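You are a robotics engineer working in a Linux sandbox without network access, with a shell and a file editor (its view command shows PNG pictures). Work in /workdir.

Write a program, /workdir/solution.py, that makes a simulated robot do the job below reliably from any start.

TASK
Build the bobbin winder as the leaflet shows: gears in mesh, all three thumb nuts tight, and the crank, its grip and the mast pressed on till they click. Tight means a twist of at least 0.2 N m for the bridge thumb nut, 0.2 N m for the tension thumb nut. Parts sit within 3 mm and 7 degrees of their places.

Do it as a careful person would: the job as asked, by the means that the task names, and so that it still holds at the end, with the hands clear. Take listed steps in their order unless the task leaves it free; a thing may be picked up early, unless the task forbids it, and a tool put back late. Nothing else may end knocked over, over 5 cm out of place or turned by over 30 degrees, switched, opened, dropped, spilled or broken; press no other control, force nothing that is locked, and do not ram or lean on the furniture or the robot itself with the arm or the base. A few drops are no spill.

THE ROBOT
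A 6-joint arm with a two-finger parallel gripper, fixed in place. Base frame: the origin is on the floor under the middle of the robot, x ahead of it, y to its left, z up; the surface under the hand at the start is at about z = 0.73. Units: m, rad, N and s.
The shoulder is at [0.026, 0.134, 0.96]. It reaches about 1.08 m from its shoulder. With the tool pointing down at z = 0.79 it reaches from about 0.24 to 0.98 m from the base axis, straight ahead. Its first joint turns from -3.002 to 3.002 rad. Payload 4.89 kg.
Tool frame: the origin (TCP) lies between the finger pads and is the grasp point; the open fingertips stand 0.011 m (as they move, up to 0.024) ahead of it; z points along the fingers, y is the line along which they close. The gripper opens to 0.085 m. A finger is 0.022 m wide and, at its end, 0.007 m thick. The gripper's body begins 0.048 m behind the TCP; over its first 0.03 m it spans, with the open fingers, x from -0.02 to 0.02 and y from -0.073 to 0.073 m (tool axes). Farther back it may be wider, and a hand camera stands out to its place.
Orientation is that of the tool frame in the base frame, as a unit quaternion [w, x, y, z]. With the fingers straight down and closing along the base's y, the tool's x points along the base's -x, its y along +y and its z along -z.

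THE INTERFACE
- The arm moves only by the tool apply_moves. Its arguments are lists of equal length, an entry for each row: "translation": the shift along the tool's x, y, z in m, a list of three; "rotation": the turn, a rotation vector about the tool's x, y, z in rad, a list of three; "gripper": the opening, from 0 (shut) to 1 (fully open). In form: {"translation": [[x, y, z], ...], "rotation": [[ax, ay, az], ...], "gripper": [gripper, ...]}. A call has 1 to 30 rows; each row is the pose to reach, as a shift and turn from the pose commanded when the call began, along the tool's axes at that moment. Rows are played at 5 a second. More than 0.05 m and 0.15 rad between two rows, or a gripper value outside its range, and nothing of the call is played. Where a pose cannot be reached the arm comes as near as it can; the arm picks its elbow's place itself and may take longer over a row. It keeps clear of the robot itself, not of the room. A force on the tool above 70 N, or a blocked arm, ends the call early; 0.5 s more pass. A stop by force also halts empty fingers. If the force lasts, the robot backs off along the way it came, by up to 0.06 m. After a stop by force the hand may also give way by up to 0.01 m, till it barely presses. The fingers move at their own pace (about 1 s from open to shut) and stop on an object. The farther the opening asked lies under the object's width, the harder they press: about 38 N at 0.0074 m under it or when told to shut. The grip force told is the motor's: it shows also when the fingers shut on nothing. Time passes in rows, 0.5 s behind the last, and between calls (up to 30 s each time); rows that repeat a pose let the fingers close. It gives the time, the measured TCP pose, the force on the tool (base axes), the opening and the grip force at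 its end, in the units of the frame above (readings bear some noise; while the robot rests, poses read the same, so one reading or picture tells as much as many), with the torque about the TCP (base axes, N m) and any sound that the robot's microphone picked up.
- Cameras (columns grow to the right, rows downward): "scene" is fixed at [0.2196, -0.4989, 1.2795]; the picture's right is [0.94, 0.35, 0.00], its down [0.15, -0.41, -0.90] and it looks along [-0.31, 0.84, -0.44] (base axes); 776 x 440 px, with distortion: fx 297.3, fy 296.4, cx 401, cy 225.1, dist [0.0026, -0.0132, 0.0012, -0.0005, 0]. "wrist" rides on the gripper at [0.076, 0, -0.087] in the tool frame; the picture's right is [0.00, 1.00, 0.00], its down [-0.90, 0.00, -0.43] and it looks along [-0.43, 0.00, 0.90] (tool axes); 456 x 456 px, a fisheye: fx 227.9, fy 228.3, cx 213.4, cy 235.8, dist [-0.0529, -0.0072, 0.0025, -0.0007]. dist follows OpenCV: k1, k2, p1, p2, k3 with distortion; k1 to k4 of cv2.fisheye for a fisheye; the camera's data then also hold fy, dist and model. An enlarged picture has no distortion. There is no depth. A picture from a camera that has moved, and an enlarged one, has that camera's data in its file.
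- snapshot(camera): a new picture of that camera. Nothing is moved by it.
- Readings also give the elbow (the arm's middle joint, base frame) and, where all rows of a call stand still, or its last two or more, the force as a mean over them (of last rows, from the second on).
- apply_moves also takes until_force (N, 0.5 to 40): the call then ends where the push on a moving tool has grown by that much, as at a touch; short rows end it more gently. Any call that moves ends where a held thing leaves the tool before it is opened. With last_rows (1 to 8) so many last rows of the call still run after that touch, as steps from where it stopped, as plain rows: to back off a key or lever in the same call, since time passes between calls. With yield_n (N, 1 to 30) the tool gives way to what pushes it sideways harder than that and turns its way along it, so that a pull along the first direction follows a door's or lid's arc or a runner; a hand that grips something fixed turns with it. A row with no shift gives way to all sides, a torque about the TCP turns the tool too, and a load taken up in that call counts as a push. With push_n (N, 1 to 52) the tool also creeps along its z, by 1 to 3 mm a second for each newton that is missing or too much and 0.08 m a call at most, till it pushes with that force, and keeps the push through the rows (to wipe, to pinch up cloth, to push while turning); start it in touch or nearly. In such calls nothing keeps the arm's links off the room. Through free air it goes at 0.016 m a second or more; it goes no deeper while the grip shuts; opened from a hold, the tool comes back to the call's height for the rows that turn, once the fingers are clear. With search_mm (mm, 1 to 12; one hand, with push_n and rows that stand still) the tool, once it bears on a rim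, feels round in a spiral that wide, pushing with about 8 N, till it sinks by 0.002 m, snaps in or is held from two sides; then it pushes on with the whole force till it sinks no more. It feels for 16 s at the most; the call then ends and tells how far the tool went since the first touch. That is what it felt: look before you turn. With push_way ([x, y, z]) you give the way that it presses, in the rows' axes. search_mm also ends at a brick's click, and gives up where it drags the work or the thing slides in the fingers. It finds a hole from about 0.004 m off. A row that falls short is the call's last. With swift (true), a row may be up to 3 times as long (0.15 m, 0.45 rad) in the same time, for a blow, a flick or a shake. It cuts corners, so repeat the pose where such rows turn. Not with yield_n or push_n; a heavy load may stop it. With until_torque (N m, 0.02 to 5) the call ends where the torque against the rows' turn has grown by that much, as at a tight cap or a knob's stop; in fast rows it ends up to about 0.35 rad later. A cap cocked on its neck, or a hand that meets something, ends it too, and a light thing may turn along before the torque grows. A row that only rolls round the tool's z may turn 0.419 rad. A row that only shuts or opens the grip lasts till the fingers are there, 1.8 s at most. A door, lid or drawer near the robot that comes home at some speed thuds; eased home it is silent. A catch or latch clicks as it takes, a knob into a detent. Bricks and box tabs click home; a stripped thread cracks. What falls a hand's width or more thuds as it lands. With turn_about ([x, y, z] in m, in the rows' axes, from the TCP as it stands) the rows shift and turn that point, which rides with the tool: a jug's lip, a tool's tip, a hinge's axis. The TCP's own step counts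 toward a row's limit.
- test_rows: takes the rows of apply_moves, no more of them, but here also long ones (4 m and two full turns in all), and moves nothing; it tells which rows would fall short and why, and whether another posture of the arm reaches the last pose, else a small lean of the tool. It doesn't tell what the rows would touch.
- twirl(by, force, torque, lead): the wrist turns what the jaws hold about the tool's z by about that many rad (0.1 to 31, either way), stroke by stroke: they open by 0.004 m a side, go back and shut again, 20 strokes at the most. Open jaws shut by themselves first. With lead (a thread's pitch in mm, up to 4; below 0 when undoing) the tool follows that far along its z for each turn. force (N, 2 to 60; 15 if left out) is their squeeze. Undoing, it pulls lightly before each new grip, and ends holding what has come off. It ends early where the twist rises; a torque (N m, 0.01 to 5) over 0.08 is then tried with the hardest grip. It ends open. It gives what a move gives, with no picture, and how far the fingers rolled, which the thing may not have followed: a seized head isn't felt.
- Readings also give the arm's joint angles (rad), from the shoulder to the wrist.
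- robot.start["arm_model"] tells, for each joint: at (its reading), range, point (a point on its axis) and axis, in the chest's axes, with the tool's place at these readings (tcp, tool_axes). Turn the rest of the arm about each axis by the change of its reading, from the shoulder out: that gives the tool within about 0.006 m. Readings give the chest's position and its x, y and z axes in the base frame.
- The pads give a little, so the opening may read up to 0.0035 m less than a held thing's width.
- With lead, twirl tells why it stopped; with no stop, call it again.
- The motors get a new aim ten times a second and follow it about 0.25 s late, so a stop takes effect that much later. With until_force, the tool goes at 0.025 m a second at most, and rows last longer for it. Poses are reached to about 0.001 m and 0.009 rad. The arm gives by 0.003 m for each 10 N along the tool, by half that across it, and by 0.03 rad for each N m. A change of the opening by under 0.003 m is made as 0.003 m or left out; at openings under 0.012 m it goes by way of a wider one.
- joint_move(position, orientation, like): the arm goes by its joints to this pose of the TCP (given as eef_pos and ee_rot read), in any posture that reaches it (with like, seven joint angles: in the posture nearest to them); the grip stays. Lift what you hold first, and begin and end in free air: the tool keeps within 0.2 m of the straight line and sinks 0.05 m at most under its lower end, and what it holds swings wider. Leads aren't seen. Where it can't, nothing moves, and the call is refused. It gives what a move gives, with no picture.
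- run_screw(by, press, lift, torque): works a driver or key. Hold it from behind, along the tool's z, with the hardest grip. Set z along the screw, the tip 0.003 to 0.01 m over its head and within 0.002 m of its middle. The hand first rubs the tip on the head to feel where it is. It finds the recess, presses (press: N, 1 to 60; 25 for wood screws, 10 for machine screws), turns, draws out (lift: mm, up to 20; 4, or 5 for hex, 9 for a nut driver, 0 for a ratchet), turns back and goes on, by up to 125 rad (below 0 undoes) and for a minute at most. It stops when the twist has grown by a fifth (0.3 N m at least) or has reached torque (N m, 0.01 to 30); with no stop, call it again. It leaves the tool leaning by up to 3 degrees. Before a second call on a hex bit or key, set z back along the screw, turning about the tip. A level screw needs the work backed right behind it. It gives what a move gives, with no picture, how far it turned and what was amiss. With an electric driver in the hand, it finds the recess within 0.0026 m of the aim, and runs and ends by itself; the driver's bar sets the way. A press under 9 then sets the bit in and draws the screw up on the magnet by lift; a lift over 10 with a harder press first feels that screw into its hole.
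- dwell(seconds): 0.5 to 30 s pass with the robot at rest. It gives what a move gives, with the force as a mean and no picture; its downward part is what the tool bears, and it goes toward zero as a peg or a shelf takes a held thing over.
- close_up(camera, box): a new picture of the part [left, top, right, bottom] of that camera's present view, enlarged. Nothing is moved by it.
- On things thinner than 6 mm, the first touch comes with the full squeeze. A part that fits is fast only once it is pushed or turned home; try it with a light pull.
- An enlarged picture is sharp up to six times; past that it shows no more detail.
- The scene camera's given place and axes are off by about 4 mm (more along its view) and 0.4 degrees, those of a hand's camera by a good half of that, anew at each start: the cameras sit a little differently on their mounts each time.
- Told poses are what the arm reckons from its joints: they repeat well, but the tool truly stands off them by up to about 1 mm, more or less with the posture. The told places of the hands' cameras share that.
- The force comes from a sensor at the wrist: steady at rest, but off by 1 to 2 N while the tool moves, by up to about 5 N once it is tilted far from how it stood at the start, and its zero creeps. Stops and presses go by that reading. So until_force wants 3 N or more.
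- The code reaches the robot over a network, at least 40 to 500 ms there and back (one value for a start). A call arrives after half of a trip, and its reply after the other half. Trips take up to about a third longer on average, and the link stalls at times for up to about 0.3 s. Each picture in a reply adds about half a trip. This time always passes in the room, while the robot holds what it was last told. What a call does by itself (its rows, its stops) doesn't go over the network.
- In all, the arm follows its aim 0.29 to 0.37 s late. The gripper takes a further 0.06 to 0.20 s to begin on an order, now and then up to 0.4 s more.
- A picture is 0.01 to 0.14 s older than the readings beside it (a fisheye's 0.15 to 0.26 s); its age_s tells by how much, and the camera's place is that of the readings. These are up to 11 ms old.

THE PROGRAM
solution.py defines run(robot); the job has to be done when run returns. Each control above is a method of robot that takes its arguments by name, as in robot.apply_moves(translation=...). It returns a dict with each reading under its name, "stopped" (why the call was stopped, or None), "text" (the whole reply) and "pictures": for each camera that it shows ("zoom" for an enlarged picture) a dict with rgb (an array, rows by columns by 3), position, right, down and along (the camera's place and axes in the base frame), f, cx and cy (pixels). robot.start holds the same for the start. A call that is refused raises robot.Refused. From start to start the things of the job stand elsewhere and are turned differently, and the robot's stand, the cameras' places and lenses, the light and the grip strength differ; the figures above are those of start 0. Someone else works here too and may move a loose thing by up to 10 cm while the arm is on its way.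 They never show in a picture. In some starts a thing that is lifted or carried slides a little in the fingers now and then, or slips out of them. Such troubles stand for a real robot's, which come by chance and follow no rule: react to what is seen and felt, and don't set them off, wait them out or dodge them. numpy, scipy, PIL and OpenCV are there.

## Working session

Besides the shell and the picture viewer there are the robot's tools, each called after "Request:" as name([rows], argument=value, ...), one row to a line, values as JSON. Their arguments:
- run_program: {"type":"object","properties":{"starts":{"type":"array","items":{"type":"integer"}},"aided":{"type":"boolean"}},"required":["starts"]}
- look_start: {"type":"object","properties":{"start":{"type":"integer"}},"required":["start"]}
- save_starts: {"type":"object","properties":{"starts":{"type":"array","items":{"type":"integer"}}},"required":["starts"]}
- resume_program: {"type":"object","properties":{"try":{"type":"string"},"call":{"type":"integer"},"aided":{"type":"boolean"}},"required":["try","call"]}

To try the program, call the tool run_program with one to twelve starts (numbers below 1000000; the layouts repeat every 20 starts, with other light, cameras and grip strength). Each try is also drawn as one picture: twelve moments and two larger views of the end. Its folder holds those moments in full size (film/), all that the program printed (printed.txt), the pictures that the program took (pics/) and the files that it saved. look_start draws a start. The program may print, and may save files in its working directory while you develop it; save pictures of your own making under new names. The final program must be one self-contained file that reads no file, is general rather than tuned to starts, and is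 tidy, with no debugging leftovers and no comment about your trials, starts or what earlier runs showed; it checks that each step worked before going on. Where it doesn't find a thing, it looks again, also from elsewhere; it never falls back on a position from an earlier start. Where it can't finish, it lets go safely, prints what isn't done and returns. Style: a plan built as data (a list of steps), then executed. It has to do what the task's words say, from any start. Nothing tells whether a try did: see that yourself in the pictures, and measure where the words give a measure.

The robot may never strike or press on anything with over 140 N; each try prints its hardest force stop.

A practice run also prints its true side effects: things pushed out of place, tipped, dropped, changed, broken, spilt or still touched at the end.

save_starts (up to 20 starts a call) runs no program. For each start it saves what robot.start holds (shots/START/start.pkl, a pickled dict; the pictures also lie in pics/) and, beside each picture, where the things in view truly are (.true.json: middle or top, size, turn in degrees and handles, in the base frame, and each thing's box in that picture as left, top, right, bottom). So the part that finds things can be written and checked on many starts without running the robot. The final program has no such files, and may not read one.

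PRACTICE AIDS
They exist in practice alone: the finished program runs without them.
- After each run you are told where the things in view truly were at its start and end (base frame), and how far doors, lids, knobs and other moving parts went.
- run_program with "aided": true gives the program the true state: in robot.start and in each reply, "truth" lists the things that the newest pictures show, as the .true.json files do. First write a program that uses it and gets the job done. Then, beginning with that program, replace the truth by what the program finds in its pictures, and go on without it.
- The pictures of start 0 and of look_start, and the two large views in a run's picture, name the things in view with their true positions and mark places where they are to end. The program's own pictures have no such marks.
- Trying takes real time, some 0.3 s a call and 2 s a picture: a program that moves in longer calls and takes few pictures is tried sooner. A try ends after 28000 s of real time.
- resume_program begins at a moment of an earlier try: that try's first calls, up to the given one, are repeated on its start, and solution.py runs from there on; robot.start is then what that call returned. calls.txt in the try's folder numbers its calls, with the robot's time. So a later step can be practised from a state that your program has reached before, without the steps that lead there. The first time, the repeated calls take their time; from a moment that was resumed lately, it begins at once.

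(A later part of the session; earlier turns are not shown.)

```bash
cd /workdir && cat dev/vision.py
```

```text
from dataclasses import dataclass
from functools import cached_property, partial
from itertools import product

import cv2
import numpy as np
from scipy.spatial.distance import cdist
from scipy.spatial.transform import Rotation

MM = 0.001
EX, EY, EZ = np.eye(3)


# ----------------------------------------------------------------------------- geometry

def unit(v):
    v = np.asarray(v, float)
    return v / np.maximum(np.linalg.norm(v, axis=-1, keepdims=True), 1e-12)


def turn(vector):
    return Rotation.from_rotvec(vector).as_matrix()


def turn_vector(matrix):
    return Rotation.from_matrix(matrix).as_rotvec()


def wrap(angle, period=2 * np.pi):
    return (angle + period / 2) % period - period / 2


def heading(angle):
    return np.array([np.cos(angle), np.sin(angle), 0.0])


def bearing(v):
    return float(np.arctan2(v[1], v[0]))


def swing(a, b):
    """The smallest turn that takes direction a to direction b."""
    axis = np.cross(a, b)
    return turn(unit(axis) * np.arctan2(np.linalg.norm(axis), np.dot(a, b)))


class Pose:
    """A rigid frame: origin p and axes R (columns)."""

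    def __init__(self, p=(0, 0, 0), R=None):
        self.p = np.array(p, float)
        self.R = np.eye(3) if R is None else np.array(R, float)

    def __matmul__(self, other):
        return Pose(self.p + self.R @ other.p, self.R @ other.R)

    def inverse(self):
        return Pose(-self.R.T @ self.p, self.R.T)

    def at(self, points):
        return np.asarray(points, float) @ self.R.T + self.p

    def local(self, points):
        return (np.asarray(points, float) - self.p) @ self.R

    def shifted(self, by):
        return Pose(self.p + by, self.R)

    @property
    def axis(self):
        return self.R[:, 2]

    @property
    def yaw(self):
        return bearing(self.R[:, 0])

    @property
    def tilt(self):
        return float(np.arccos(np.clip(self.R[2, 2], -1, 1)))


def upright(p, yaw=0.0):
    return Pose(p, turn(EZ * yaw))


# ----------------------------------------------------------------------------- pictures

EDGE_CONTRAST = 3.0     # grey levels per pixel at which an edge counts half


def told_pose(picture):
    axes = np.column_stack([picture['right'], picture['down'], picture['along']])
    return Pose(picture['position'], Rotation.from_matrix(axes).as_matrix())


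def to_pixels(lens, points):
    """Pixels of points given in the camera's frame."""
    x, y, z = points[..., 0], points[..., 1], points[..., 2]
    if lens.get('model') == 'fisheye':
        r = np.maximum(np.hypot(x, y), 1e-9)
        a = np.arctan2(r, z)
        k = lens['dist']
        scale = a * (1 + a ** 2 * (k[0] + a ** 2 * (k[1] + a ** 2 * (k[2] + a ** 2 * k[3])))) / r
        scale = np.where(a < 1.3, scale, 1e3)
    else:
        scale = 1 / np.maximum(z, 1e-6)
    return np.stack([lens['cx'] + lens['f'] * x * scale,
                     lens['cy'] + lens.get('fy', lens['f']) * y * scale], -1)


class View:
    """A picture and the place of its camera."""

    def __init__(self, picture, pose, balance=(1, 1, 1)):
        self.lens = {k: v for k, v in picture.items() if k != 'rgb'}
        self.pose = pose
        glare = np.clip((picture['rgb'].min(2, keepdims=True) - 225.0) / 25, 0, 1)
        image = np.minimum(picture['rgb'] * (glare + (1 - glare) * np.array(balance)), 255)
        self.image = cv2.GaussianBlur(image.astype(np.float32), (0, 0), 0.8)
        self.size = np.array(self.image.shape[1::-1])

    def pixels(self, points):
        return to_pixels(self.lens, self.pose.local(points))

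    def margin(self, pixels):
        return np.minimum(pixels, self.size - 1 - pixels).min(-1)

    def sample(self, pixels):
        flat = pixels.reshape(-1, pixels.shape[-2], 2).astype(np.float32)
        out = cv2.remap(self.image, flat, None, cv2.INTER_LINEAR, borderMode=cv2.BORDER_REPLICATE)
        return out.reshape(pixels.shape[:-1] + (3,))

    def colours(self, points):
        return self.sample(self.pixels(points))

    @cached_property
    def grains(self):
        return {}

    def grain(self, pixels):
        """The edges' directions, as doubled angles, at a coarseness of so many pixels."""
        pixels = max(1, round(pixels))
        if pixels not in self.grains:
            image = cv2.GaussianBlur(self.image, (0, 0), 0.6 * pixels)
            gx, gy = (cv2.Sobel(image, -1, *way) * (pixels / 8) for way in ((1, 0), (0, 1)))
            xx, yy, xy = (gx * gx).mean(2), (gy * gy).mean(2), (gx * gy).mean(2)
            self.grains[pixels] = np.dstack([xx - yy, 2 * xy]) / (xx + yy + (1.5 * EDGE_CONTRAST) ** 2)[..., None]
        return self.grains[pixels]


class TopView(View):
    """Pictures from one camera place, joined as a camera looking straight down would see them."""

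    def __init__(self, views, centre, half, step, yaw=0.0):
        count = int(2 * half / step)
        self.pose = Pose(views[0].pose.p, turn(EZ * yaw) @ np.diag([1.0, -1.0, -1.0]))
        x, y, depth = self.pose.local(centre)
        self.lens = dict(f=depth / step, cx=count / 2 - x / step, cy=count / 2 - y / step)
        self.size = np.array([count, count])
        ground = self.place(np.dstack(np.meshgrid(np.arange(count), np.arange(count))), centre[2])
        total, weights = 0, 0
        for view in views:
            pixels = view.pixels(ground)
            weight = (np.clip(view.margin(pixels), 0, 25) + 1e-4)[..., None]
            total, weights = total + weight * view.sample(pixels), weights + weight
        self.image = (total / weights).astype(np.float32)
        self.covered = weights[..., 0] > 0.5
        self.step = step

    def margin(self, pixels):
        columns, rows = np.moveaxis(np.clip(pixels, 0, self.size - 1).astype(int), -1, 0)
        return np.where(self.covered[rows, columns], super().margin(pixels), -1)

    def standing_out(self, window):
        """The pixels that differ from the median colour of a window (m) round them."""
        shrink = window / 31 / self.step
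        small = cv2.resize(self.image, None, fx=1 / shrink, fy=1 / shrink, interpolation=cv2.INTER_AREA)
        usual = cv2.resize(cv2.medianBlur(small.astype(np.uint8), 31), tuple(self.size)).astype(np.float32)
        change = np.log(self.image + 20) - np.log(usual + 20)
        return self.covered & ((np.abs(change.mean(2)) > 0.17) | (change.std(2) > 0.065))

    def place(self, pixels, z):
        """The points at height z that these pixels show."""
        depth = self.pose.p[2] - z
        flat = (np.asarray(pixels) - (self.lens['cx'], self.lens['cy'])) * depth / self.lens['f']
        return self.pose.at(np.concatenate([flat, np.full(flat.shape[:-1] + (1,), depth)], -1))


@dataclass(frozen=True)
class Colour:
    """Ranges of hue (degrees), saturation and brightness (0 to 1)."""
    hue: tuple = (0, 360)
    saturation: tuple = (0, 1)
    brightness: tuple = (0, 1)

    def mask(self, rgb):
        hsv = cv2.cvtColor(np.atleast_2d(rgb).reshape(-1, 1, 3).astype(np.float32) / 255, cv2.COLOR_RGB2HSV)
        hue, saturation, brightness = hsv.reshape(-1, 3).T
        inside = (((hue - self.hue[0]) % 360 <= self.hue[1] - self.hue[0])
                  & (saturation >= self.saturation[0]) & (saturation <= self.saturation[1])
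                  & (brightness >= self.brightness[0]) & (brightness <= self.brightness[1] + 1e-3))
        return inside.reshape(rgb.shape[:-1])

    def masks(self, rgb):
        return [self.mask(rgb)]


class Either:
    """Any of several colours; the first is the usual one."""

    def __init__(self, *colours):
        self.colours = colours

    def mask(self, rgb):
        return np.any([colour.mask(rgb) for colour in self.colours], 0)

    def masks(self, rgb):
        return [self.colours[0].mask(rgb), self.mask(rgb)]


# ----------------------------------------------------------------------------- shapes

def circle(radius, z, centre=(0, 0), count=None):
    """Points and tangents of a level circle; sizes in mm, result in m."""
    count = count or int(np.clip(radius * 6, 24, 90))
    a = np.arange(count) * 2 * np.pi / count
    points = np.c_[centre[0] + radius * np.cos(a), centre[1] + radius * np.sin(a), np.full(count, z)]
    return points * MM, np.c_[-np.sin(a), np.cos(a), 0 * a]


def segment(a, b, step=1.5):
    a, b = np.array(a, float), np.array(b, float)
    count = max(1, int(np.linalg.norm(b - a) / step))
    s = (np.arange(count) + 0.5) / count
    return (a + np.outer(s, b - a)) * MM, np.tile(unit(b - a), (count, 1))


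def rectangle(x0, x1, half_width, z, step=1.5):
    corners = [(x0, -half_width, z), (x1, -half_width, z), (x1, half_width, z), (x0, half_width, z)]
    return [segment(corners[i], corners[(i + 1) % 4], step) for i in range(4)]


def teeth(count, height):
    """The edges of a module 2 gear with a tooth along x."""
    flank = [(count - 2.6, 1.4), (count - 0.3, 1.25), (count + 1.8, 0.55)]
    tooth = [(r, -w) for r, w in flank] + flank[::-1]
    corners = [turn(EZ * 2 * np.pi * i / count) @ (r, w, 0) for i in range(count) for r, w in tooth]
    return ([segment(corners[i - 1] + z * EZ, corners[i] + z * EZ, 2.0) for i in range(len(corners)) for z in (0, height)]
            + [segment(tip, tip + height * EZ, 3.0) for tip in corners[2::6] + corners[3::6]])


def turned(*profile, centre=(0, 0)):
    """The cones between the (radius, z) corners of a turned profile."""
    return [(*centre, *a, *b) for a, b in zip(profile, profile[1:]) if b[1] > a[1]]


class Shape:
    """The edges that a thing shows, and the solids that hide some of them (sizes in mm).

    edges: (points, tangents) pairs; cones: (x, y, r0, z0, r1, z1) whose outlines show and which
    hide what lies behind them; drums: the same without an outline; blocks: (low, high) corners,
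    whose outlines show if a rounding of their edges is given.
    """

    def __init__(self, edges=(), cones=(), drums=(), blocks=(), rounding=0.0):
        self.rounding = rounding * MM
        self.points, self.tangents = (np.vstack([np.zeros((0, 3))] + [e[i] for e in edges]) for i in (0, 1))
        self.cones = np.array(cones, float).reshape(-1, 6) * MM
        self.solids = np.vstack([self.cones, np.array(drums, float).reshape(-1, 6) * MM])
        self.blocks = np.array(blocks, float).reshape(-1, 2, 3) * MM

    def outline(self, eye):
        """The edge points, with tangents, that an eye at this place (shape's frame) sees."""
        lines = [(self.points, self.tangents), *self.cone_outlines(eye), *self.block_outlines(eye)]
        points, tangents = (np.vstack([line[i] for line in lines]) for i in (0, 1))
        seen = ~self.hides(points, eye, 0.25 * MM + 0.3 * self.rounding)
        return points[seen], tangents[seen]

    def cone_outlines(self, eye):
        for x, y, r0, z0, r1, z1 in self.cones:
            off = eye[:2] - (x, y)
            ratio = (r0 + (r1 - r0) * (eye[2] - z0) / (z1 - z0)) / max(np.hypot(*off), 1e-9)
            for side in (-1, 1) if abs(ratio) < 0.9 else ():
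                way = heading(bearing(off) + side * np.arccos(ratio))
                yield segment((way * r0 + (x, y, z0)) / MM, (way * r1 + (x, y, z1)) / MM)
        for lower, upper in zip(self.cones, self.cones[1:]):
            if (lower[4:] == upper[2:4]).all():
                points, tangents = circle(*upper[2:4] / MM, upper[:2] / MM)
                rays = eye - points
                below, above = ((rays * np.cross(tangents, EZ)).sum(1) - rays[:, 2] * (r1 - r0) / (z1 - z0)
                                for _, _, r0, z0, r1, z1 in (lower, upper))
                yield points[below * above < 0], tangents[below * above < 0]

    def block_outlines(self, eye):
        for low, high in self.blocks if self.rounding else ():
            half = (high - low) / 2 - self.rounding
            for along, u, v in ((EX, EY, EZ), (EY, EZ, EX), (EZ, EX, EY)):
                for a, b in ((u, v), (v, -u), (-u, -v), (-v, u)):
                    middle = (low + high) / 2 + half * (a + b)
                    ray = eye - middle
                    if (ray @ a) * (ray @ b) < 0:
                        middle = middle + self.rounding * unit(abs(ray @ b) * a + abs(ray @ a) * b)
                        yield segment((middle - half * along) / MM, (middle + half * along) / MM)

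    def hides(self, points, eye, inset=0.25 * MM):
        """Whether the solids lie between these points and the eye."""
        rays = eye - points
        rays = np.where(np.abs(rays) < 1e-9, 1e-9, rays)
        behind = np.zeros(len(points), bool)
        for x, y, r0, z0, r1, z1 in self.solids:
            ends = np.sort((np.array([z0 + inset, z1 - inset]) - points[:, 2:]) / rays[:, 2:], 1).clip(0, 1)
            off = points[:, :2] - (x, y)
            near = -(off * rays[:, :2]).sum(1) / (rays[:, :2] ** 2).sum(1)
            for t in (ends[:, 0], ends[:, 1], np.clip(near, ends[:, 0], ends[:, 1])):
                radius = r0 + (r1 - r0) * (points[:, 2] + t * rays[:, 2] - z0) / (z1 - z0)
                inside = np.hypot(*(off + t[:, None] * rays[:, :2]).T) < radius - inset
                behind |= inside & (ends[:, 1] > ends[:, 0])
        for low, high in self.blocks:
            a, b = (low + inset - points) / rays, (high - inset - points) / rays
            behind |= np.minimum(a, b).max(1).clip(0, 1) < np.maximum(a, b).min(1).clip(0, 1)
        return behind

    def distance(self, points):
        """How far these points are from the solids; below 0 inside."""
        gaps = [np.abs(points - (low + high) / 2) - (high - low) / 2 for low, high in self.blocks]
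        for x, y, r0, z0, r1, z1 in self.solids:
            outside = np.hypot(points[:, 0] - x, points[:, 1] - y) - np.interp(points[:, 2], (z0, z1), (r0, r1))
            gaps.append(np.c_[outside, np.abs(points[:, 2] - (z0 + z1) / 2) - (z1 - z0) / 2])
        return np.min([np.linalg.norm(g.clip(0), axis=1) + g.max(1).clip(None, 0) for g in gaps], 0)

    @cached_property
    def bounds(self):
        return self.hull.min(0), self.hull.max(0)

    @cached_property
    def hull(self):
        """Points along the rims and edges of the solids."""
        lines = [circle(r, z, (x, y), int(np.clip(r * 1.5, 8, 40)))
                 for x, y, r0, z0, r1, z1 in self.solids / MM for r, z in ((r0, z0), (r1, z1))]
        for (x0, y0, z0), (x1, y1, z1) in self.blocks / MM:
            corners = [(x0, y0), (x1, y0), (x1, y1), (x0, y1)]
            lines += [segment((*corners[i - 1], z), (*corners[i], z), 4) for i in range(4) for z in (z0, z1)]
        return np.vstack([line[0] for line in lines])


# ----------------------------------------------------------------------------- fitting shapes to pictures

def hidden(points, eye, screens):
    """Whether any of the screens (shape, pose) lies between these points and the eye."""
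    behind = np.zeros(len(points), bool)
    for shape, pose in screens:
        behind |= shape.hides(pose.local(points), pose.local(eye))
    return behind


class Trace:
    """A shape's visible edge points in one view, thinned where they crowd, with their normals in the picture."""

    def __init__(self, view, shape, pose, screens=()):
        local, tangents = shape.outline(pose.local(view.pose.p))
        world = pose.at(local)
        pixels = view.pixels(world)
        along = view.pixels(world + 0.1 * MM * tangents @ pose.R.T) - pixels
        depth = view.pose.local(world)[:, 2]
        keep = (view.margin(pixels) > 3) & (np.linalg.norm(along, axis=1) > 0.03 * MM * view.lens['f'] / depth)
        keep = np.flatnonzero(keep & ~hidden(world, view.pose.p, screens))
        self.scale = view.lens['f'] / (np.median(depth[keep]) if len(keep) else 1.0)
        cells = np.round(pixels[keep] / (0.7 * MM * self.scale)) @ (1, 1e5)
        keep = keep[np.sort(np.unique(cells, return_index=True)[1])]
        self.view, self.local, self.pixels = view, local[keep], pixels[keep]
        self.along = unit(along[keep])
        self.normal = self.along[:, ::-1] * (1, -1)

    def match(self, reach):
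        """Finds the picture's edge next to each point; gives its offset (m) and strength."""
        half = int(max(3, np.ceil(reach * self.scale))) + 2
        steps = np.arange(-half, half + 1.0)
        strip = self.pixels[:, None] + steps[None, :, None] * self.normal[:, None]
        before, here, after = (self.view.sample(strip + s * self.along[:, None]) for s in (-1.5, 0, 1.5))
        colours = (before + here + after) / 3
        askew = np.linalg.norm(after - before, axis=2)[:, 2:-2] / (3 * np.sqrt(3))
        slope = np.linalg.norm(colours[:, 2:] - colours[:, :-2], axis=2) / (2 * np.sqrt(3))
        left, mid, right = slope[:, :-2], slope[:, 1:-1], slope[:, 2:]
        strength = ((mid >= left) & (mid > right)) * mid ** 2 / (mid ** 2 + (2 * askew) ** 2 + EDGE_CONTRAST ** 2)
        merit = strength * mid ** 0.3 * np.exp(-(steps[2:-2] / (half - 1)) ** 2)
        rows, best = np.arange(len(merit)), merit.argmax(1)
        left, mid, right = left[rows, best], mid[rows, best], right[rows, best]
        offset = steps[2:-2][best] + np.clip(0.5 * (right - left) / np.maximum(2 * mid - left - right, 1e-6), -1, 1)
        self.found = self.pixels + offset[:, None] * self.normal
        self.strength = strength[rows, best]
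        return offset / self.scale, self.strength

    def linearise(self, pose):
        """Residuals (m), the points, and each residual's gradient by its point's place."""
        world = pose.at(self.local)
        pixels = self.view.pixels(world)
        residual = ((self.found - pixels) * self.normal).sum(1) / self.scale
        moved = self.view.pixels(world[:, None] + 1e-5 * np.eye(3)) - pixels[:, None]
        return residual, world, (moved * self.normal[:, None]).sum(2) / (1e-5 * self.scale)


def robust_weight(residual, width):
    return np.clip(1 - (residual / width) ** 2, 0, None) ** 2


def support(shape, pose, views, screens=(), within=0.3 * MM):
    """The share of the shape's visible edges that the pictures bear out, with weight on its worst side."""
    shares = []
    for view in views:
        trace = Trace(view, shape, pose, screens)
        if len(trace.local) > 8:
            width = max(within, 0.9 / trace.scale)
            offset, strength = trace.match(2 * width)
            borne = strength * robust_weight(offset, 2 * width)
            outward = trace.normal * np.sign(((trace.pixels - trace.pixels.mean(0)) * trace.normal).sum(1))[:, None]
            sides = [outward @ heading(a)[:2] > 0.6 for a in np.arange(8) * np.pi / 4]
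            worst = min([borne[side].mean() for side in sides if side.sum() > 3], default=0)
            shares.append((0.65 * borne.mean() + 0.35 * worst) * min(1, len(borne) / 25))
    return float(np.mean(shares)) if shares else 0.0


def slide_search(shape, pose, view, ways, span, screens=()):
    """Shifts a shape along the ways, within span, to where its edges best meet the picture's.

    Gives how well they meet there, and the pose.
    """
    trace = Trace(view, shape, pose, screens)
    if len(trace.local) < 10:
        return 0.0, pose
    step = max(0.35 * MM, 1 / trace.scale, span / 40)
    ticks = np.arange(-span, span + step / 2, step)
    shifts = np.stack(np.meshgrid(*[ticks] * len(ways)), -1).reshape(-1, len(ways)) @ np.array(ways)
    every = max(1, len(trace.local) // 110)
    world, n = pose.at(trace.local[::every]), trace.normal[::every]
    pixels = view.pixels(world[None] + shifts[:, None]).astype(np.float32)
    seen = cv2.remap(view.grain(step * trace.scale), pixels, None, cv2.INTER_LINEAR)
    score = (seen[..., 0] * (n[:, 0] ** 2 - n[:, 1] ** 2) + seen[..., 1] * 2 * n[:, 0] * n[:, 1]).mean(1)
    return score.max(), pose.shifted(shifts[score.argmax()])


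def refine(shape, pose, views, slack, screens=(), reaches=(1.5, 1.0, 0.6, 0.4), axes=np.eye(3)):
    """Fits a shape's pose to the pictures' edges.

    slack: how far the pose may be off, as three shifts (m) along the axes and three turns (rad) about them.
    """
    start, frame = pose, np.kron(np.eye(2), axes)
    stiffness = frame @ np.diag((0.3 * MM / np.maximum(slack, 1e-7)) ** 2) @ frame.T
    for reach in reaches:
        traces = [t for t in (Trace(v, shape, pose, screens) for v in views) if len(t.local)]
        for trace in traces:
            trace.match(reach * MM)
        for _ in range(4):
            normal = stiffness.copy()
            pull = -stiffness @ np.r_[pose.p - start.p, turn_vector(pose.R @ start.R.T)]
            for trace in traces:
                residual, world, gradient = trace.linearise(pose)
                rows = np.c_[gradient, np.cross(world - pose.p, gradient)]
                weight = trace.strength * robust_weight(residual, max(reach * MM, 2 / trace.scale))
                normal += rows.T @ (rows * weight[:, None])
                pull += rows.T @ (weight * residual)
            step = np.linalg.solve(normal, pull)
            pose = Pose(pose.p + step[:3], turn(step[3:]) @ pose.R)
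    return pose


def calibrate(shape, poses, views, level):
    """Finds how the camera sits askew, from a level shape as it was fitted in each of several views.

    Gives the turn and shift that the views' places lack, and the shape's true pose.
    """
    traces = [Trace(view, shape, pose) for view, pose in zip(views, poses)]
    for trace in traces:
        trace.match(0.5 * MM)
    pose, error, told = upright((*poses[0].p[:2], level), poses[0].yaw), Pose(), [view.pose for view in views]
    for width in (20, 20, 5, 2, 1, 0.7, 0.7):
        normal = np.diag([0.05] * 3 + [0.02] * 3 + [0.0] * 3)
        pull = -normal @ np.r_[error.p, turn_vector(error.R), 0, 0, 0]
        for trace in traces:
            camera = trace.view.pose
            residual, world, gradient = trace.linearise(pose)
            rows = np.c_[-gradient @ camera.R, -np.cross(world - camera.p, gradient) @ camera.R,
                         gradient[:, :2], np.cross(world - pose.p, gradient)[:, 2]]
            weight = trace.strength * robust_weight(residual, width * MM)
            normal += rows.T @ (rows * weight[:, None])
            pull += rows.T @ (weight * residual)
        step = np.linalg.solve(normal, pull)
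        error = error @ Pose(step[:3], turn(step[3:6]))
        pose = upright(pose.p + (*step[6:8], 0), pose.yaw + step[8])
        for view, camera in zip(views, told):
            view.pose = camera @ error
    return error, pose
```

```bash
cd /workdir && cat dev/debug.py dev/juggle.py dev/jug.sh dev/drops.py tmp/t5.py dev/dry.py
```

```text
# ============================================================================= development aids (not in the final program)
import os, sys, traceback, time, pickle
np.set_printoptions(precision=2, suppress=True, linewidth=200)
_S = dict(n=0, tag='survey', truth=[], b=None)
def log(*a):
    _S['f'].write(' '.join(str(x) for x in a) + '\n'); _S['f'].flush()
_print = print
def print(*a): log('SAID', *a); _S['said'] = _S.get('said', 0) + 1; _S['said'] < 5 and _print(*a)
def _p(pose): return f'{pose.p/MM} yaw {np.degrees(pose.yaw):.1f} tilt {np.degrees(pose.tilt):.1f}'
def _overlay(name, view, bodies, screens=()):
    im = cv2.resize(view.image.clip(0, 255).astype('u1'), None, fx=1, fy=1)
    for shape, pose in bodies:
        for q in Trace(view, shape, pose, screens).pixels: im[int(q[1] + .5), int(q[0] + .5)] = (255, 0, 255)
    _S['n'] += 1
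    fn = f"o{_S['n']:03d}_{_S['tag'].replace(' ', '_')}_{name}.png"
    cv2.imwrite(fn, im[..., ::-1]); return fn[:4]
def _name(shape):
    for n, v in globals().items():
        if n.isupper() and (v is shape or getattr(v, 'shape', None) is shape): return n
    return shape.blocks / MM
_refine = refine
def refine(shape, pose, views, slack, screens=(), *a, **k):
    out = _refine(shape, pose, views, slack, screens, *a, **k)
    who = sys._getframe(1).f_code.co_name
    if who not in ('sightings', 'calibrate', 'find_base'):
        fns = [_overlay(who, v, [(shape, out)], screens) for v in views]
        ax = k.get('axes', np.eye(3))
        with open('fits.pkl', 'ab') as f:
            pickle.dump(dict(who=who, tag=_S['tag'], fn=fns[0], shape=_name(shape), start=(pose.p, pose.R), out=(out.p, out.R), axes=ax, slack=slack,
                             views=[(v.image.clip(0, 255).round().astype('u1'), v.lens, v.pose.p, v.pose.R) for v in views],
                             screens=[(_name(sh), w.p, w.R) for sh, w in screens]), f)
        log(f'  {who} {fns[0]} d', (out.p - pose.p) @ ax / MM, 'rot', np.degrees(turn_vector(out.R @ pose.R.T) @ ax),
            'sup', [round(support(shape, out, [v], screens), 2) for v in views], f'z {out.p[2]/MM:.1f}')
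    return out
def _wrap(cls, name, after=None, before=None):
    f = getattr(cls, name)
    def g(self, *a, **k):
        if before: before(self, *a, **k)
        r = f(self, *a, **k)
        if after: after(self, r, *a, **k)
        return r
    setattr(cls, name, g)
import io, base64
def _globals(): return {id(v): n for n, v in globals().items() if isinstance(v, (type, Kind, Shape)) and not n.startswith('_') and getattr(v, '__module__', None) == Pose.__module__}
def _freeze(o):
    names = _globals(); f = io.BytesIO(); p = pickle.Pickler(f)
    p.persistent_id = lambda v: 'robot' if isinstance(v, _Spy) else ('step', PLAN.index(v)) if isinstance(v, Step) and v in PLAN else names.get(id(v))
    p.dump(o); return f.getvalue()
def _thaw(data, robot):
    u = pickle.Unpickler(io.BytesIO(data))
    u.persistent_load = lambda n: robot if n == 'robot' else PLAN[n[1]] if isinstance(n, tuple) else globals()[n]
    return u.load()
def _bare(r): return {k: ({c: {a: b for a, b in p.items() if a != 'rgb'} for c, p in v.items()} if k == 'pictures' else v) for k, v in r.items()}
def _snap(self, step):
    self.__dict__.pop('survey', None)
    self.arm.reply = _bare(self.arm.reply)
    open(f'state_{self.arm.robot.n}.pkl', 'wb').write(_freeze(self))
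def _tag(self, step, *a): _snap(self, step); _S['tag'] = step.name; log(f'== {step.name} #{self.arm.robot.n} t={self.arm.reply["clock"]} real {time.time()-_S["t0"]:.0f}')
_wrap(Builder, 'mount', before=_tag)
_wrap(Builder, 'calibrate', lambda s, r: log('mount', s.arm.mount_error.p / MM, turn_vector(s.arm.mount_error.R) * 1e3, 'base', _p(s.bench.base)))
_wrap(Builder, 'find_base', lambda s, r: log('rough base', _p(s.bench.base)))
_wrap(Builder, 'insert', lambda s, r, step, a: log(f'  left {r/MM:.2f} side', ((s.arm.pose @ s.held.pose).p - s.seat(step).p)[:2] / MM))
_wrap(Builder, 'height', lambda s, r, step: log(f'  height {r/MM:.2f} yaw {np.degrees(s.bench.mounted[step.name].pose.yaw):.1f}'))
_wrap(Builder, 'measure', lambda s, r, part, *a: log(f'  measured {r} {_p(part.pose)} sc {part.score:.2f}'))
_wrap(Builder, 'sight_host', lambda s, r, step: log(f'  host {_p(s.bench.mounted[step.host].pose)}'))
_wrap(Builder, 'sight_held', lambda s, r, **k: log(f'  held', s.held.pose.p / MM, f'tilt {180-np.degrees(s.held.pose.tilt):.1f} yaw {np.degrees(s.held.pose.yaw):.1f} sc {s.held.score:.2f}'))
_wrap(Builder, 'choose_grasp', lambda s, g, part, step: log(f'  NO GRASP {_p(part.pose)}') if g is None else log(f'  grasp {_p(part.pose)} sc {part.score:.2f} cost {g.cost:.2f} gap {g.gap/MM:.0f} pitch {180-np.degrees(g.hold.tilt):.0f} roll {wrist_roll(part.pose @ g.hold.inverse()):.2f}', g.hold.p / MM))
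_wrap(Builder, 'locate', lambda s, r, part: r or log(f'  NOT LOCATED {_p(part.pose)}'))
_wrap(Builder, 'drag', lambda s, r, part: log(f'  DRAGGED {_p(part.pose)}'))
_wrap(Builder, 'set_down', before=lambda s, *a: log('  set down'))
def _stock(b, r, tops, wanted):
    for t in tops: _overlay('stock', t, [p.body for p in b.loose])
    log(f'stock [{len(b.loose)}/{len(wanted)}]', '; '.join(f'{p.kind.name} {p.score:.2f}' + (f'^{np.degrees(p.pose.tilt):.0f}' if p.pose.tilt > 0.1 else '') for p in b.loose if p.score < 0.45 or p.pose.tilt > 0.1))
_wrap(Bench, 'take_stock', _stock)
class _Spy:
    def __init__(s, robot): s.r = robot; s.start = robot.start; s.Refused = robot.Refused; s.n = 0
    def __getattr__(s, name):
        def call(**k):
            r = getattr(s.r, name)(**k); s.n += 1
            with open('replies.pkl', 'ab') as f: pickle.dump((s.n, name, k, _bare(r)), f)
            if name not in ('close_up', 'snapshot'):
                extra = [l for l in r['text'].split('\n') if l.split(':')[0] not in ('clock', 'eef_pos', 'ee_rot', 'ft_force', 'ft_torque', 'finger_gap', 'grasp_force', 'joint angles', 'elbow', 'chest position', 'chest axes', 'mean force') and l.strip() and 'joints allow' not in l and not l.startswith('stopped in row')]
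                opts = {a: b for a, b in k.items() if a not in ('translation', 'rotation', 'gripper')}
                still = 'translation' in k and np.abs(k['translation']).max() < 1e-4
                if extra or (opts and opts != {'until_force': 6}) or r['stopped'] or still or np.abs(r['ft_force']).max() > 4:
                    log(f'    #{s.n}', name.replace('apply_moves', ''), ' '.join(f'{a}={b}' for a, b in opts.items()), f"t {r['clock']} z {r['eef_pos'][2]/MM:.1f} gap {r['finger_gap']/MM:.1f} gf {r['grasp_force']} F", np.array(r['ft_force']), 'Tz', r['ft_torque'][2], 'STOP:' if r['stopped'] else '', (r['stopped'] or '').replace('the force on the tool changed by as much as was asked', 'touch').split('; the commanded')[0], '|'.join(extra))
            return r
        return call
_run = run
def run(robot):
    _S['f'] = open('log.txt', 'w'); _S['t0'] = time.time()
    try:
        spy = _Spy(robot)
        if '_RESUME' in globals():
            b = _thaw(base64.b64decode(_RESUME[1]), spy); spy.n = _RESUME[0]; b.arm.__dict__.setdefault('sounds', []); b.arm.__dict__.setdefault('holds', 0.0)
            if '_experiment' in globals(): _experiment(b)
            else: b.survey = lambda: None; w = b.wanted; b.survey = lambda: setattr(b, 'wanted', w); b.execute([s for s in PLAN if s.name not in b.bench.mounted][:globals().get('_COUNT', 99)])
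        else:
            _run(spy)
    except Exception:
        log(traceback.format_exc()); print(traceback.format_exc()[-120:])
    log('end', f'real {time.time()-_S["t0"]:.0f}')


# ---- practice only: takes parts, lets them go on the way to their posts, and takes them again
_KINDS = ['left thumb nut', 'tension thumb nut', 'spring', 'spindle gear', 'middle gear', 'left spacer', 'crank grip', 'bobbin', 'thread mast', 'felt', 'lower disc', 'crank', 'thread cone', 'cone holder']
def _truth(self, name):
    r = self.arm.robot.snapshot(camera='wrist')
    if not r.get('truth'): return ''
    t = min(r['truth'], key=lambda t: np.linalg.norm(np.array(t.get('centre', [9, 9, 9])) - self.arm.pose.at([0, 0, 0.02])))
    return f"{t['name']} tilt {t.get('tilt')}"
def _execute(self, plan):
    self.wanted = [step.kind for step in plan]
    rng = np.random.default_rng(int(self.arm.robot.start['pictures']['scene']['rgb'].sum()))
    if not self.persist('survey', self.survey): return plan
    names = [_KINDS[0], _KINDS[1], _KINDS[2]] + list(rng.permutation(_KINDS[3:])[:6])
    for name in names:
        step = next(s for s in plan if s.name == name)
        step = Step(step.name, step.kind, 'base', (0, 0, 0), 0)
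        _tag(self, step)
        def take():
            if not self.fetch(step): raise Trouble('not found')
        others = self.bench.stock(step.kind)[1:]
        for again in range(2):
            if not self.persist(name, take):
                log('GAVE UP', name); self.persist('recover', self.recover); break
            log(f'  TAKEN {name} t={self.arm.reply["clock"]}', _truth(self, name))
            if again:
                self.persist('down', self.set_down); break
            goal = self.bench.base.at([rng.uniform(-0.12, 0.12), rng.uniform(-0.16, 0.16), 0])
            low = self.arm.pose.p[2] - (self.arm.pose @ self.held.pose).p[2]
            tool = Pose((*goal[:2], 0.775 + low + rng.uniform(0, 0.04)), self.arm.pose.R)
            try:
                tool = Posture(tool.p, -EZ).tool(wrist_roll(self.arm.pose))
                tool = Pose((*tool.p[:2], self.free_height(tool, tool.p[2], None)), tool.R)
                self.travel(tool)
                way = heading(rng.uniform(0, 7)) * 0.012
                self.arm.holds = 0.0
                self.arm.play([self.arm.pose.shifted(way * i + 0.002 * i * EZ) for i in range(1, 4)], step.kind.hold[3] * MM + 0.012)
            except Trouble as t: log('SAID', t)
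            log(f'  DROPPED at {self.arm.pose.p / MM}')
            self.arm.holds = 0.0; self.recover()
            self.search(self.last_seen[step.kind], [step.kind])
            stock = self.bench.stock(step.kind)
            if len(stock) > 1:
                far = max(stock, key=lambda p: np.linalg.norm(p.middle - goal)); far.score = min(far.score, 0.31)
                min(stock, key=lambda p: np.linalg.norm(p.middle - goal)).score += 4
    return []
Builder.execute = _execute
ATTEMPTS = 4
#!/bin/bash
for f in /workdir/runs/$1*/log.txt; do echo "## $(basename $(dirname $f))"; awk '
/^== /{n=$0; sub(/ #.*/,"",n); sub(/^== /,"",n); if(cur) print "  " cur ": " substr(msg,1,230); cur=n; msg="" }
/DROPPED/{msg=msg " DROP"}
/TAKEN/{msg=msg " ok(" $NF ")"}
/^SAID/{ m=$0; sub(/^SAID [^:]*: /,"",m); msg=msg " |" substr(m,1,22) "|"}
/GAVE UP/{msg=msg " GAVE UP"}
/DRAGGED/{msg=msg " drag"}
/^stock/{msg=msg "."}
/measured False/{msg=msg "x"}
/NOT LOCATED/{msg=msg "n"}
/measured True/{t=$(NF-2)}
/set down/{msg=msg " sd" int(t)}
END{ print "  " cur ": " substr(msg,1,230)}' $f; done


# ---- practice only: lets parts go on purpose, to exercise the recovery
_P_DROP = 0.4
_play = Arm.play
def _dropping_play(self, poses, gap=None, **options):
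    if 'rng' not in _S: _S['rng'] = np.random.default_rng(int(self.robot.start['pictures']['scene']['rgb'].sum())); _S['tried'] = set()
    if self.holds and not options and len(poses) > 7 and _S['tag'] not in _S['tried'] and _S['tag'] != 'survey':
        _S['tried'].add(_S['tag'])
        if _S['rng'].random() < _P_DROP and ('_ONLY' not in globals() or _S['tag'] in _ONLY):
            k = int(_S['rng'].integers(2, min(len(poses) - 1, 12))); order, holds = self.gap_order, self.holds
            origin = self.pose; steps = [origin.inverse() @ p for p in poses[:k + 2]]
            self.take(self.robot.apply_moves(translation=[s.p.tolist() for s in steps], rotation=[turn_vector(s.R).tolist() for s in steps],
                      gripper=[order / FULL_GAP] * (k - 1) + [(holds + 0.006) / FULL_GAP] * 3))
            log(f'  DROPPED at {self.pose.p / MM}')
            return _play(self, [self.pose] * 2, order)
    return _play(self, poses, gap, **options)
Arm.play = _dropping_play
def _execute(self, plan):
    self.wanted = [step.kind for step in plan]; left = []
    if self.persist('survey', self.survey):
        for step in plan:
            if step.host != 'base' and step.host in [s.name for s in left]: left.append(step); continue
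            if not self.persist(step.name, partial(self.mount, step)):
                left.append(step); log('GAVE UP', step.name); self.persist('recover', self.recover)
                if step.kind in self.wanted:
                    self.wanted.remove(step.kind)
                    for part in self.bench.stock(step.kind)[self.wanted.count(step.kind):]: self.bench.loose.remove(part)
                if len(left) > 2: break
    return left
Builder.execute = _execute
Builder.screw = lambda self, step, height: True
_height = Builder.height
Builder.height = lambda self, step: min(_height(self, step), 0.002) if step.finish == 'screw' else _height(self, step)
ATTEMPTS = 4
exec(open('/workdir/dev/fitlib.py').read())
ims = []
for arg in sys.argv[1:]:
    run, fn = arg.split(':'); d = next(d for d in fits(run) if d['fn'] == fn)
    kind = globals()[d['name']]; part = Part(kind, d['start']); top, side = d['views']
    out = []
    starts = alternatives(part, top, side, d['screens'])
    if kind.headstand:
        q = Pose((*part.middle[:2], 0.730 + kind.size[2] * MM), turn(EX * np.pi)); starts.append(slide_search(kind.shape, q, top, (EX, EY), .005)[1])
    for st in starts:
        p = refine(kind.shape, st, d['views'], LEANING, d['screens'], reaches=(3, 1.5, .8, .5))
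        out.append((likeness(kind, p, d['views'], d['screens']), p)); print(fn, round(np.degrees(st.tilt)), round(np.degrees(p.tilt)), round(np.degrees(bearing(p.axis))), p.p / MM, round(out[-1][0], 2), [round(support(kind.shape, p, [v], d['screens']), 2) for v in d['views']], round(colouring(kind, p, d['views'], d['screens']), 2))
    p = max(out, key=lambda o: o[0])[1]
    ims += [draw(v, [(kind.shape, p)], d['screens']) for v in d['views']]
mont(ims, 4)
"""dry run of the planning for every step, from a surveyed state"""
exec(open('/workdir/dev/fitlib.py').read())
import time
def dry(run):
    n = min(int(f.split('_')[-1][:-4]) for f in glob.glob(f'/workdir/runs/{run}*/state_*.pkl'))
    b = state(run, n); out = []
    for step in PLAN:
        parts = [p for p in b.bench.loose if p.kind is step.kind]
        if parts:
            part = max(parts, key=lambda p: p.score); t = time.time()
            b.mishaps = np.zeros((0, 3)); part.pose = b.bench.settled(part, part.pose, part.pose.p + 0.2 * EZ)
            g = b.choose_grasp(part, step); b.bench.loose.remove(part)
            if g is None: out.append(f'{step.name}:NONE')
            else:
                square = part.pose.tilt < LEVEL and g.hold.tilt > np.pi - LEVEL
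                c, a = b.best_placement(step, g, 0) if square else (0, 0)
                if g.cost > 2.5 or c > 2.5 or not square: out.append(f'{step.name}:{g.cost:.1f}/{c:.1f}/p{180 - np.degrees(g.hold.tilt):.0f}/{time.time()-t:.0f}s')
        else: out.append(f'{step.name}:missing')
        b.bench.mounted[step.name] = Part(step.kind, b.bench.base.inverse() @ b.seat(step))
    print(run, '  '.join(out), flush=True)
for run in sys.argv[1:]: dry(run)
```

```bash
cd /workdir && python3 tmp/t5.py 026_start8:o013 026_start8:o048 026_start9:o013 && dev/jug.sh 026
```

```text
o013 0 2 18 [428.49 422.61 725.19] 0.42 [0.47, 0.36] 1.0
o013 180 179 158 [428.87 422.83 742.71] 0.31 [0.36, 0.34] 0.9
o013 25 5 -92 [428.81 423.53 724.8 ] 0.4 [0.5, 0.31] 1.0
o013 17 2 8 [428.33 422.62 725.23] 0.41 [0.46, 0.36] 1.0
o013 22 5 -87 [428.74 423.68 724.74] 0.38 [0.45, 0.31] 1.0
o013 180 180 153 [428.87 422.81 742.67] 0.31 [0.36, 0.34] 0.9
o048 0 1 38 [428.62 422.52 725.25] 0.42 [0.52, 0.34] 0.99
o048 180 180 89 [428.94 422.77 742.62] 0.32 [0.38, 0.33] 0.9
o048 19 4 -133 [429.39 423.38 724.77] 0.41 [0.52, 0.3] 1.0
o048 19 2 16 [428.41 422.52 725.37] 0.42 [0.5, 0.34] 1.0
o048 33 36 -124 [431.52 427.11 726.61] 0.21 [0.25, 0.17] 1.0
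o048 180 179 -40 [428.9  422.72 742.75] 0.32 [0.37, 0.33] 0.91
o013 11 3 -50 [528.06 565.04 725.48] 0.4 [0.46, 0.33] 1.0
o013 180 179 70 [528.58 564.74 742.81] 0.37 [0.44, 0.32] 0.98
o013 19 22 -153 [532.48 566.6  731.27] 0.33 [0.34, 0.33] 1.0
o013 28 23 -154 [532.69 566.56 731.48] 0.33 [0.33, 0.33] 1.0
o013 37 38 -158 [534.34 566.13 736.46] 0.27 [0.24, 0.3] 1.0
o013 180 179 75 [528.57 564.74 742.83] 0.37 [0.44, 0.31] 0.99
## 026_start6
  left thumb nut:  ok(0) DROP. ok(0) sd0
  tension thumb nut:  sd26 ok(0) DROP. ok(0) sd0
  spring:  ok(0) DROP... ok(0) sd0
  felt:  ok(0) DROP. ok(0) sd0
  crank grip:  |the fingers did not ge| sd90 ok(0) DROP. dragn. drag. drag drag. drag drag |the crank grip cannot |. drag drag. drag drag. drag drag. drag drag |the crank grip cannot |. drag drag. drag drag. drag drag. drag drag |the crank grip
  thread cone:  ok(0) DROP. sd94 sd6 sd6 sd6 sd5 sd5 sd5 sd5 |the thread cone cannot| sd5 sd5 ok(0) sd0
  spindle gear:  ok(0) DROP. ok(0) sd0
  cone holder:  ok(0) DROP. ok(0) sd0
  bobbin:  sd0 |the fingers did not ge| |the fingers did not ge| sd0 sd0 sd0 sd0 sd0 sd0 sd0 sd0 |the bobbin cannot be t| sd0 sd0 sd0 sd0 sd0 sd0 sd0 sd0 |the bobbin cannot be t| GAVE UP |SAID The bobbin winder|
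## 026_start7
  left thumb nut:  ok(0) DROP.x ok(name))) |SAID rm(np.array(t.get|
## 026_start8
  left thumb nut:  ok(0) DROP.xx. ok(180) sd0
  tension thumb nut:  ok(0) DROP.n.. sd92 ok(0) sd0
  spring:  ok(0) DROP. sd86 ok(0) sd0
  thread mast:  ok(0) DROP. ok(0) sd0
  crank grip:  sd90 ok(0) DROP. sd88 ok(180) sd0
  middle gear:  ok(0) DROP... |the fingers did not ge| sd90 ok(0) sd0
  felt:  ok(0) DROP. ok(0) sd0
  lower disc:  ok(0) DROP. ok(180) sd0
  bobbin:  ok(name))) |SAID rm(np.array(t.get|
## 026_start9
  left thumb nut:  ok(0) DROP.xx......... ok(3) sd0
  tension thumb nut:  ok(0) DROP. ok(180) sd0
  spring:  ok(0) DROP. sd80 ok(0) sd0
  crank grip:  sd89 ok(0) DROP. dragn. sd84 ok(0) sd0
  felt:  ok(0) DROP. ok(0) sd0
  bobbin:  ok(0) DROP...xx..x..xx |the bobbin cannot be t|..xx..xx..xx..xx |the bobbin cannot be t|..xx..xx..xx..xx |the bobbin cannot be t|..xx..xx..xx..xx |the bobbin cannot be t| GAVE UP
  crank:  ok(0) DROP.................. |not found|......... |not found|......... |not found|......... |not found| GAVE UP
  lower disc:  ok(0) DROP........... ok(0) sd0
  thread mast:  ok(0) DROP.... ok(0) sd0 |SAID The bobbin winder|
```

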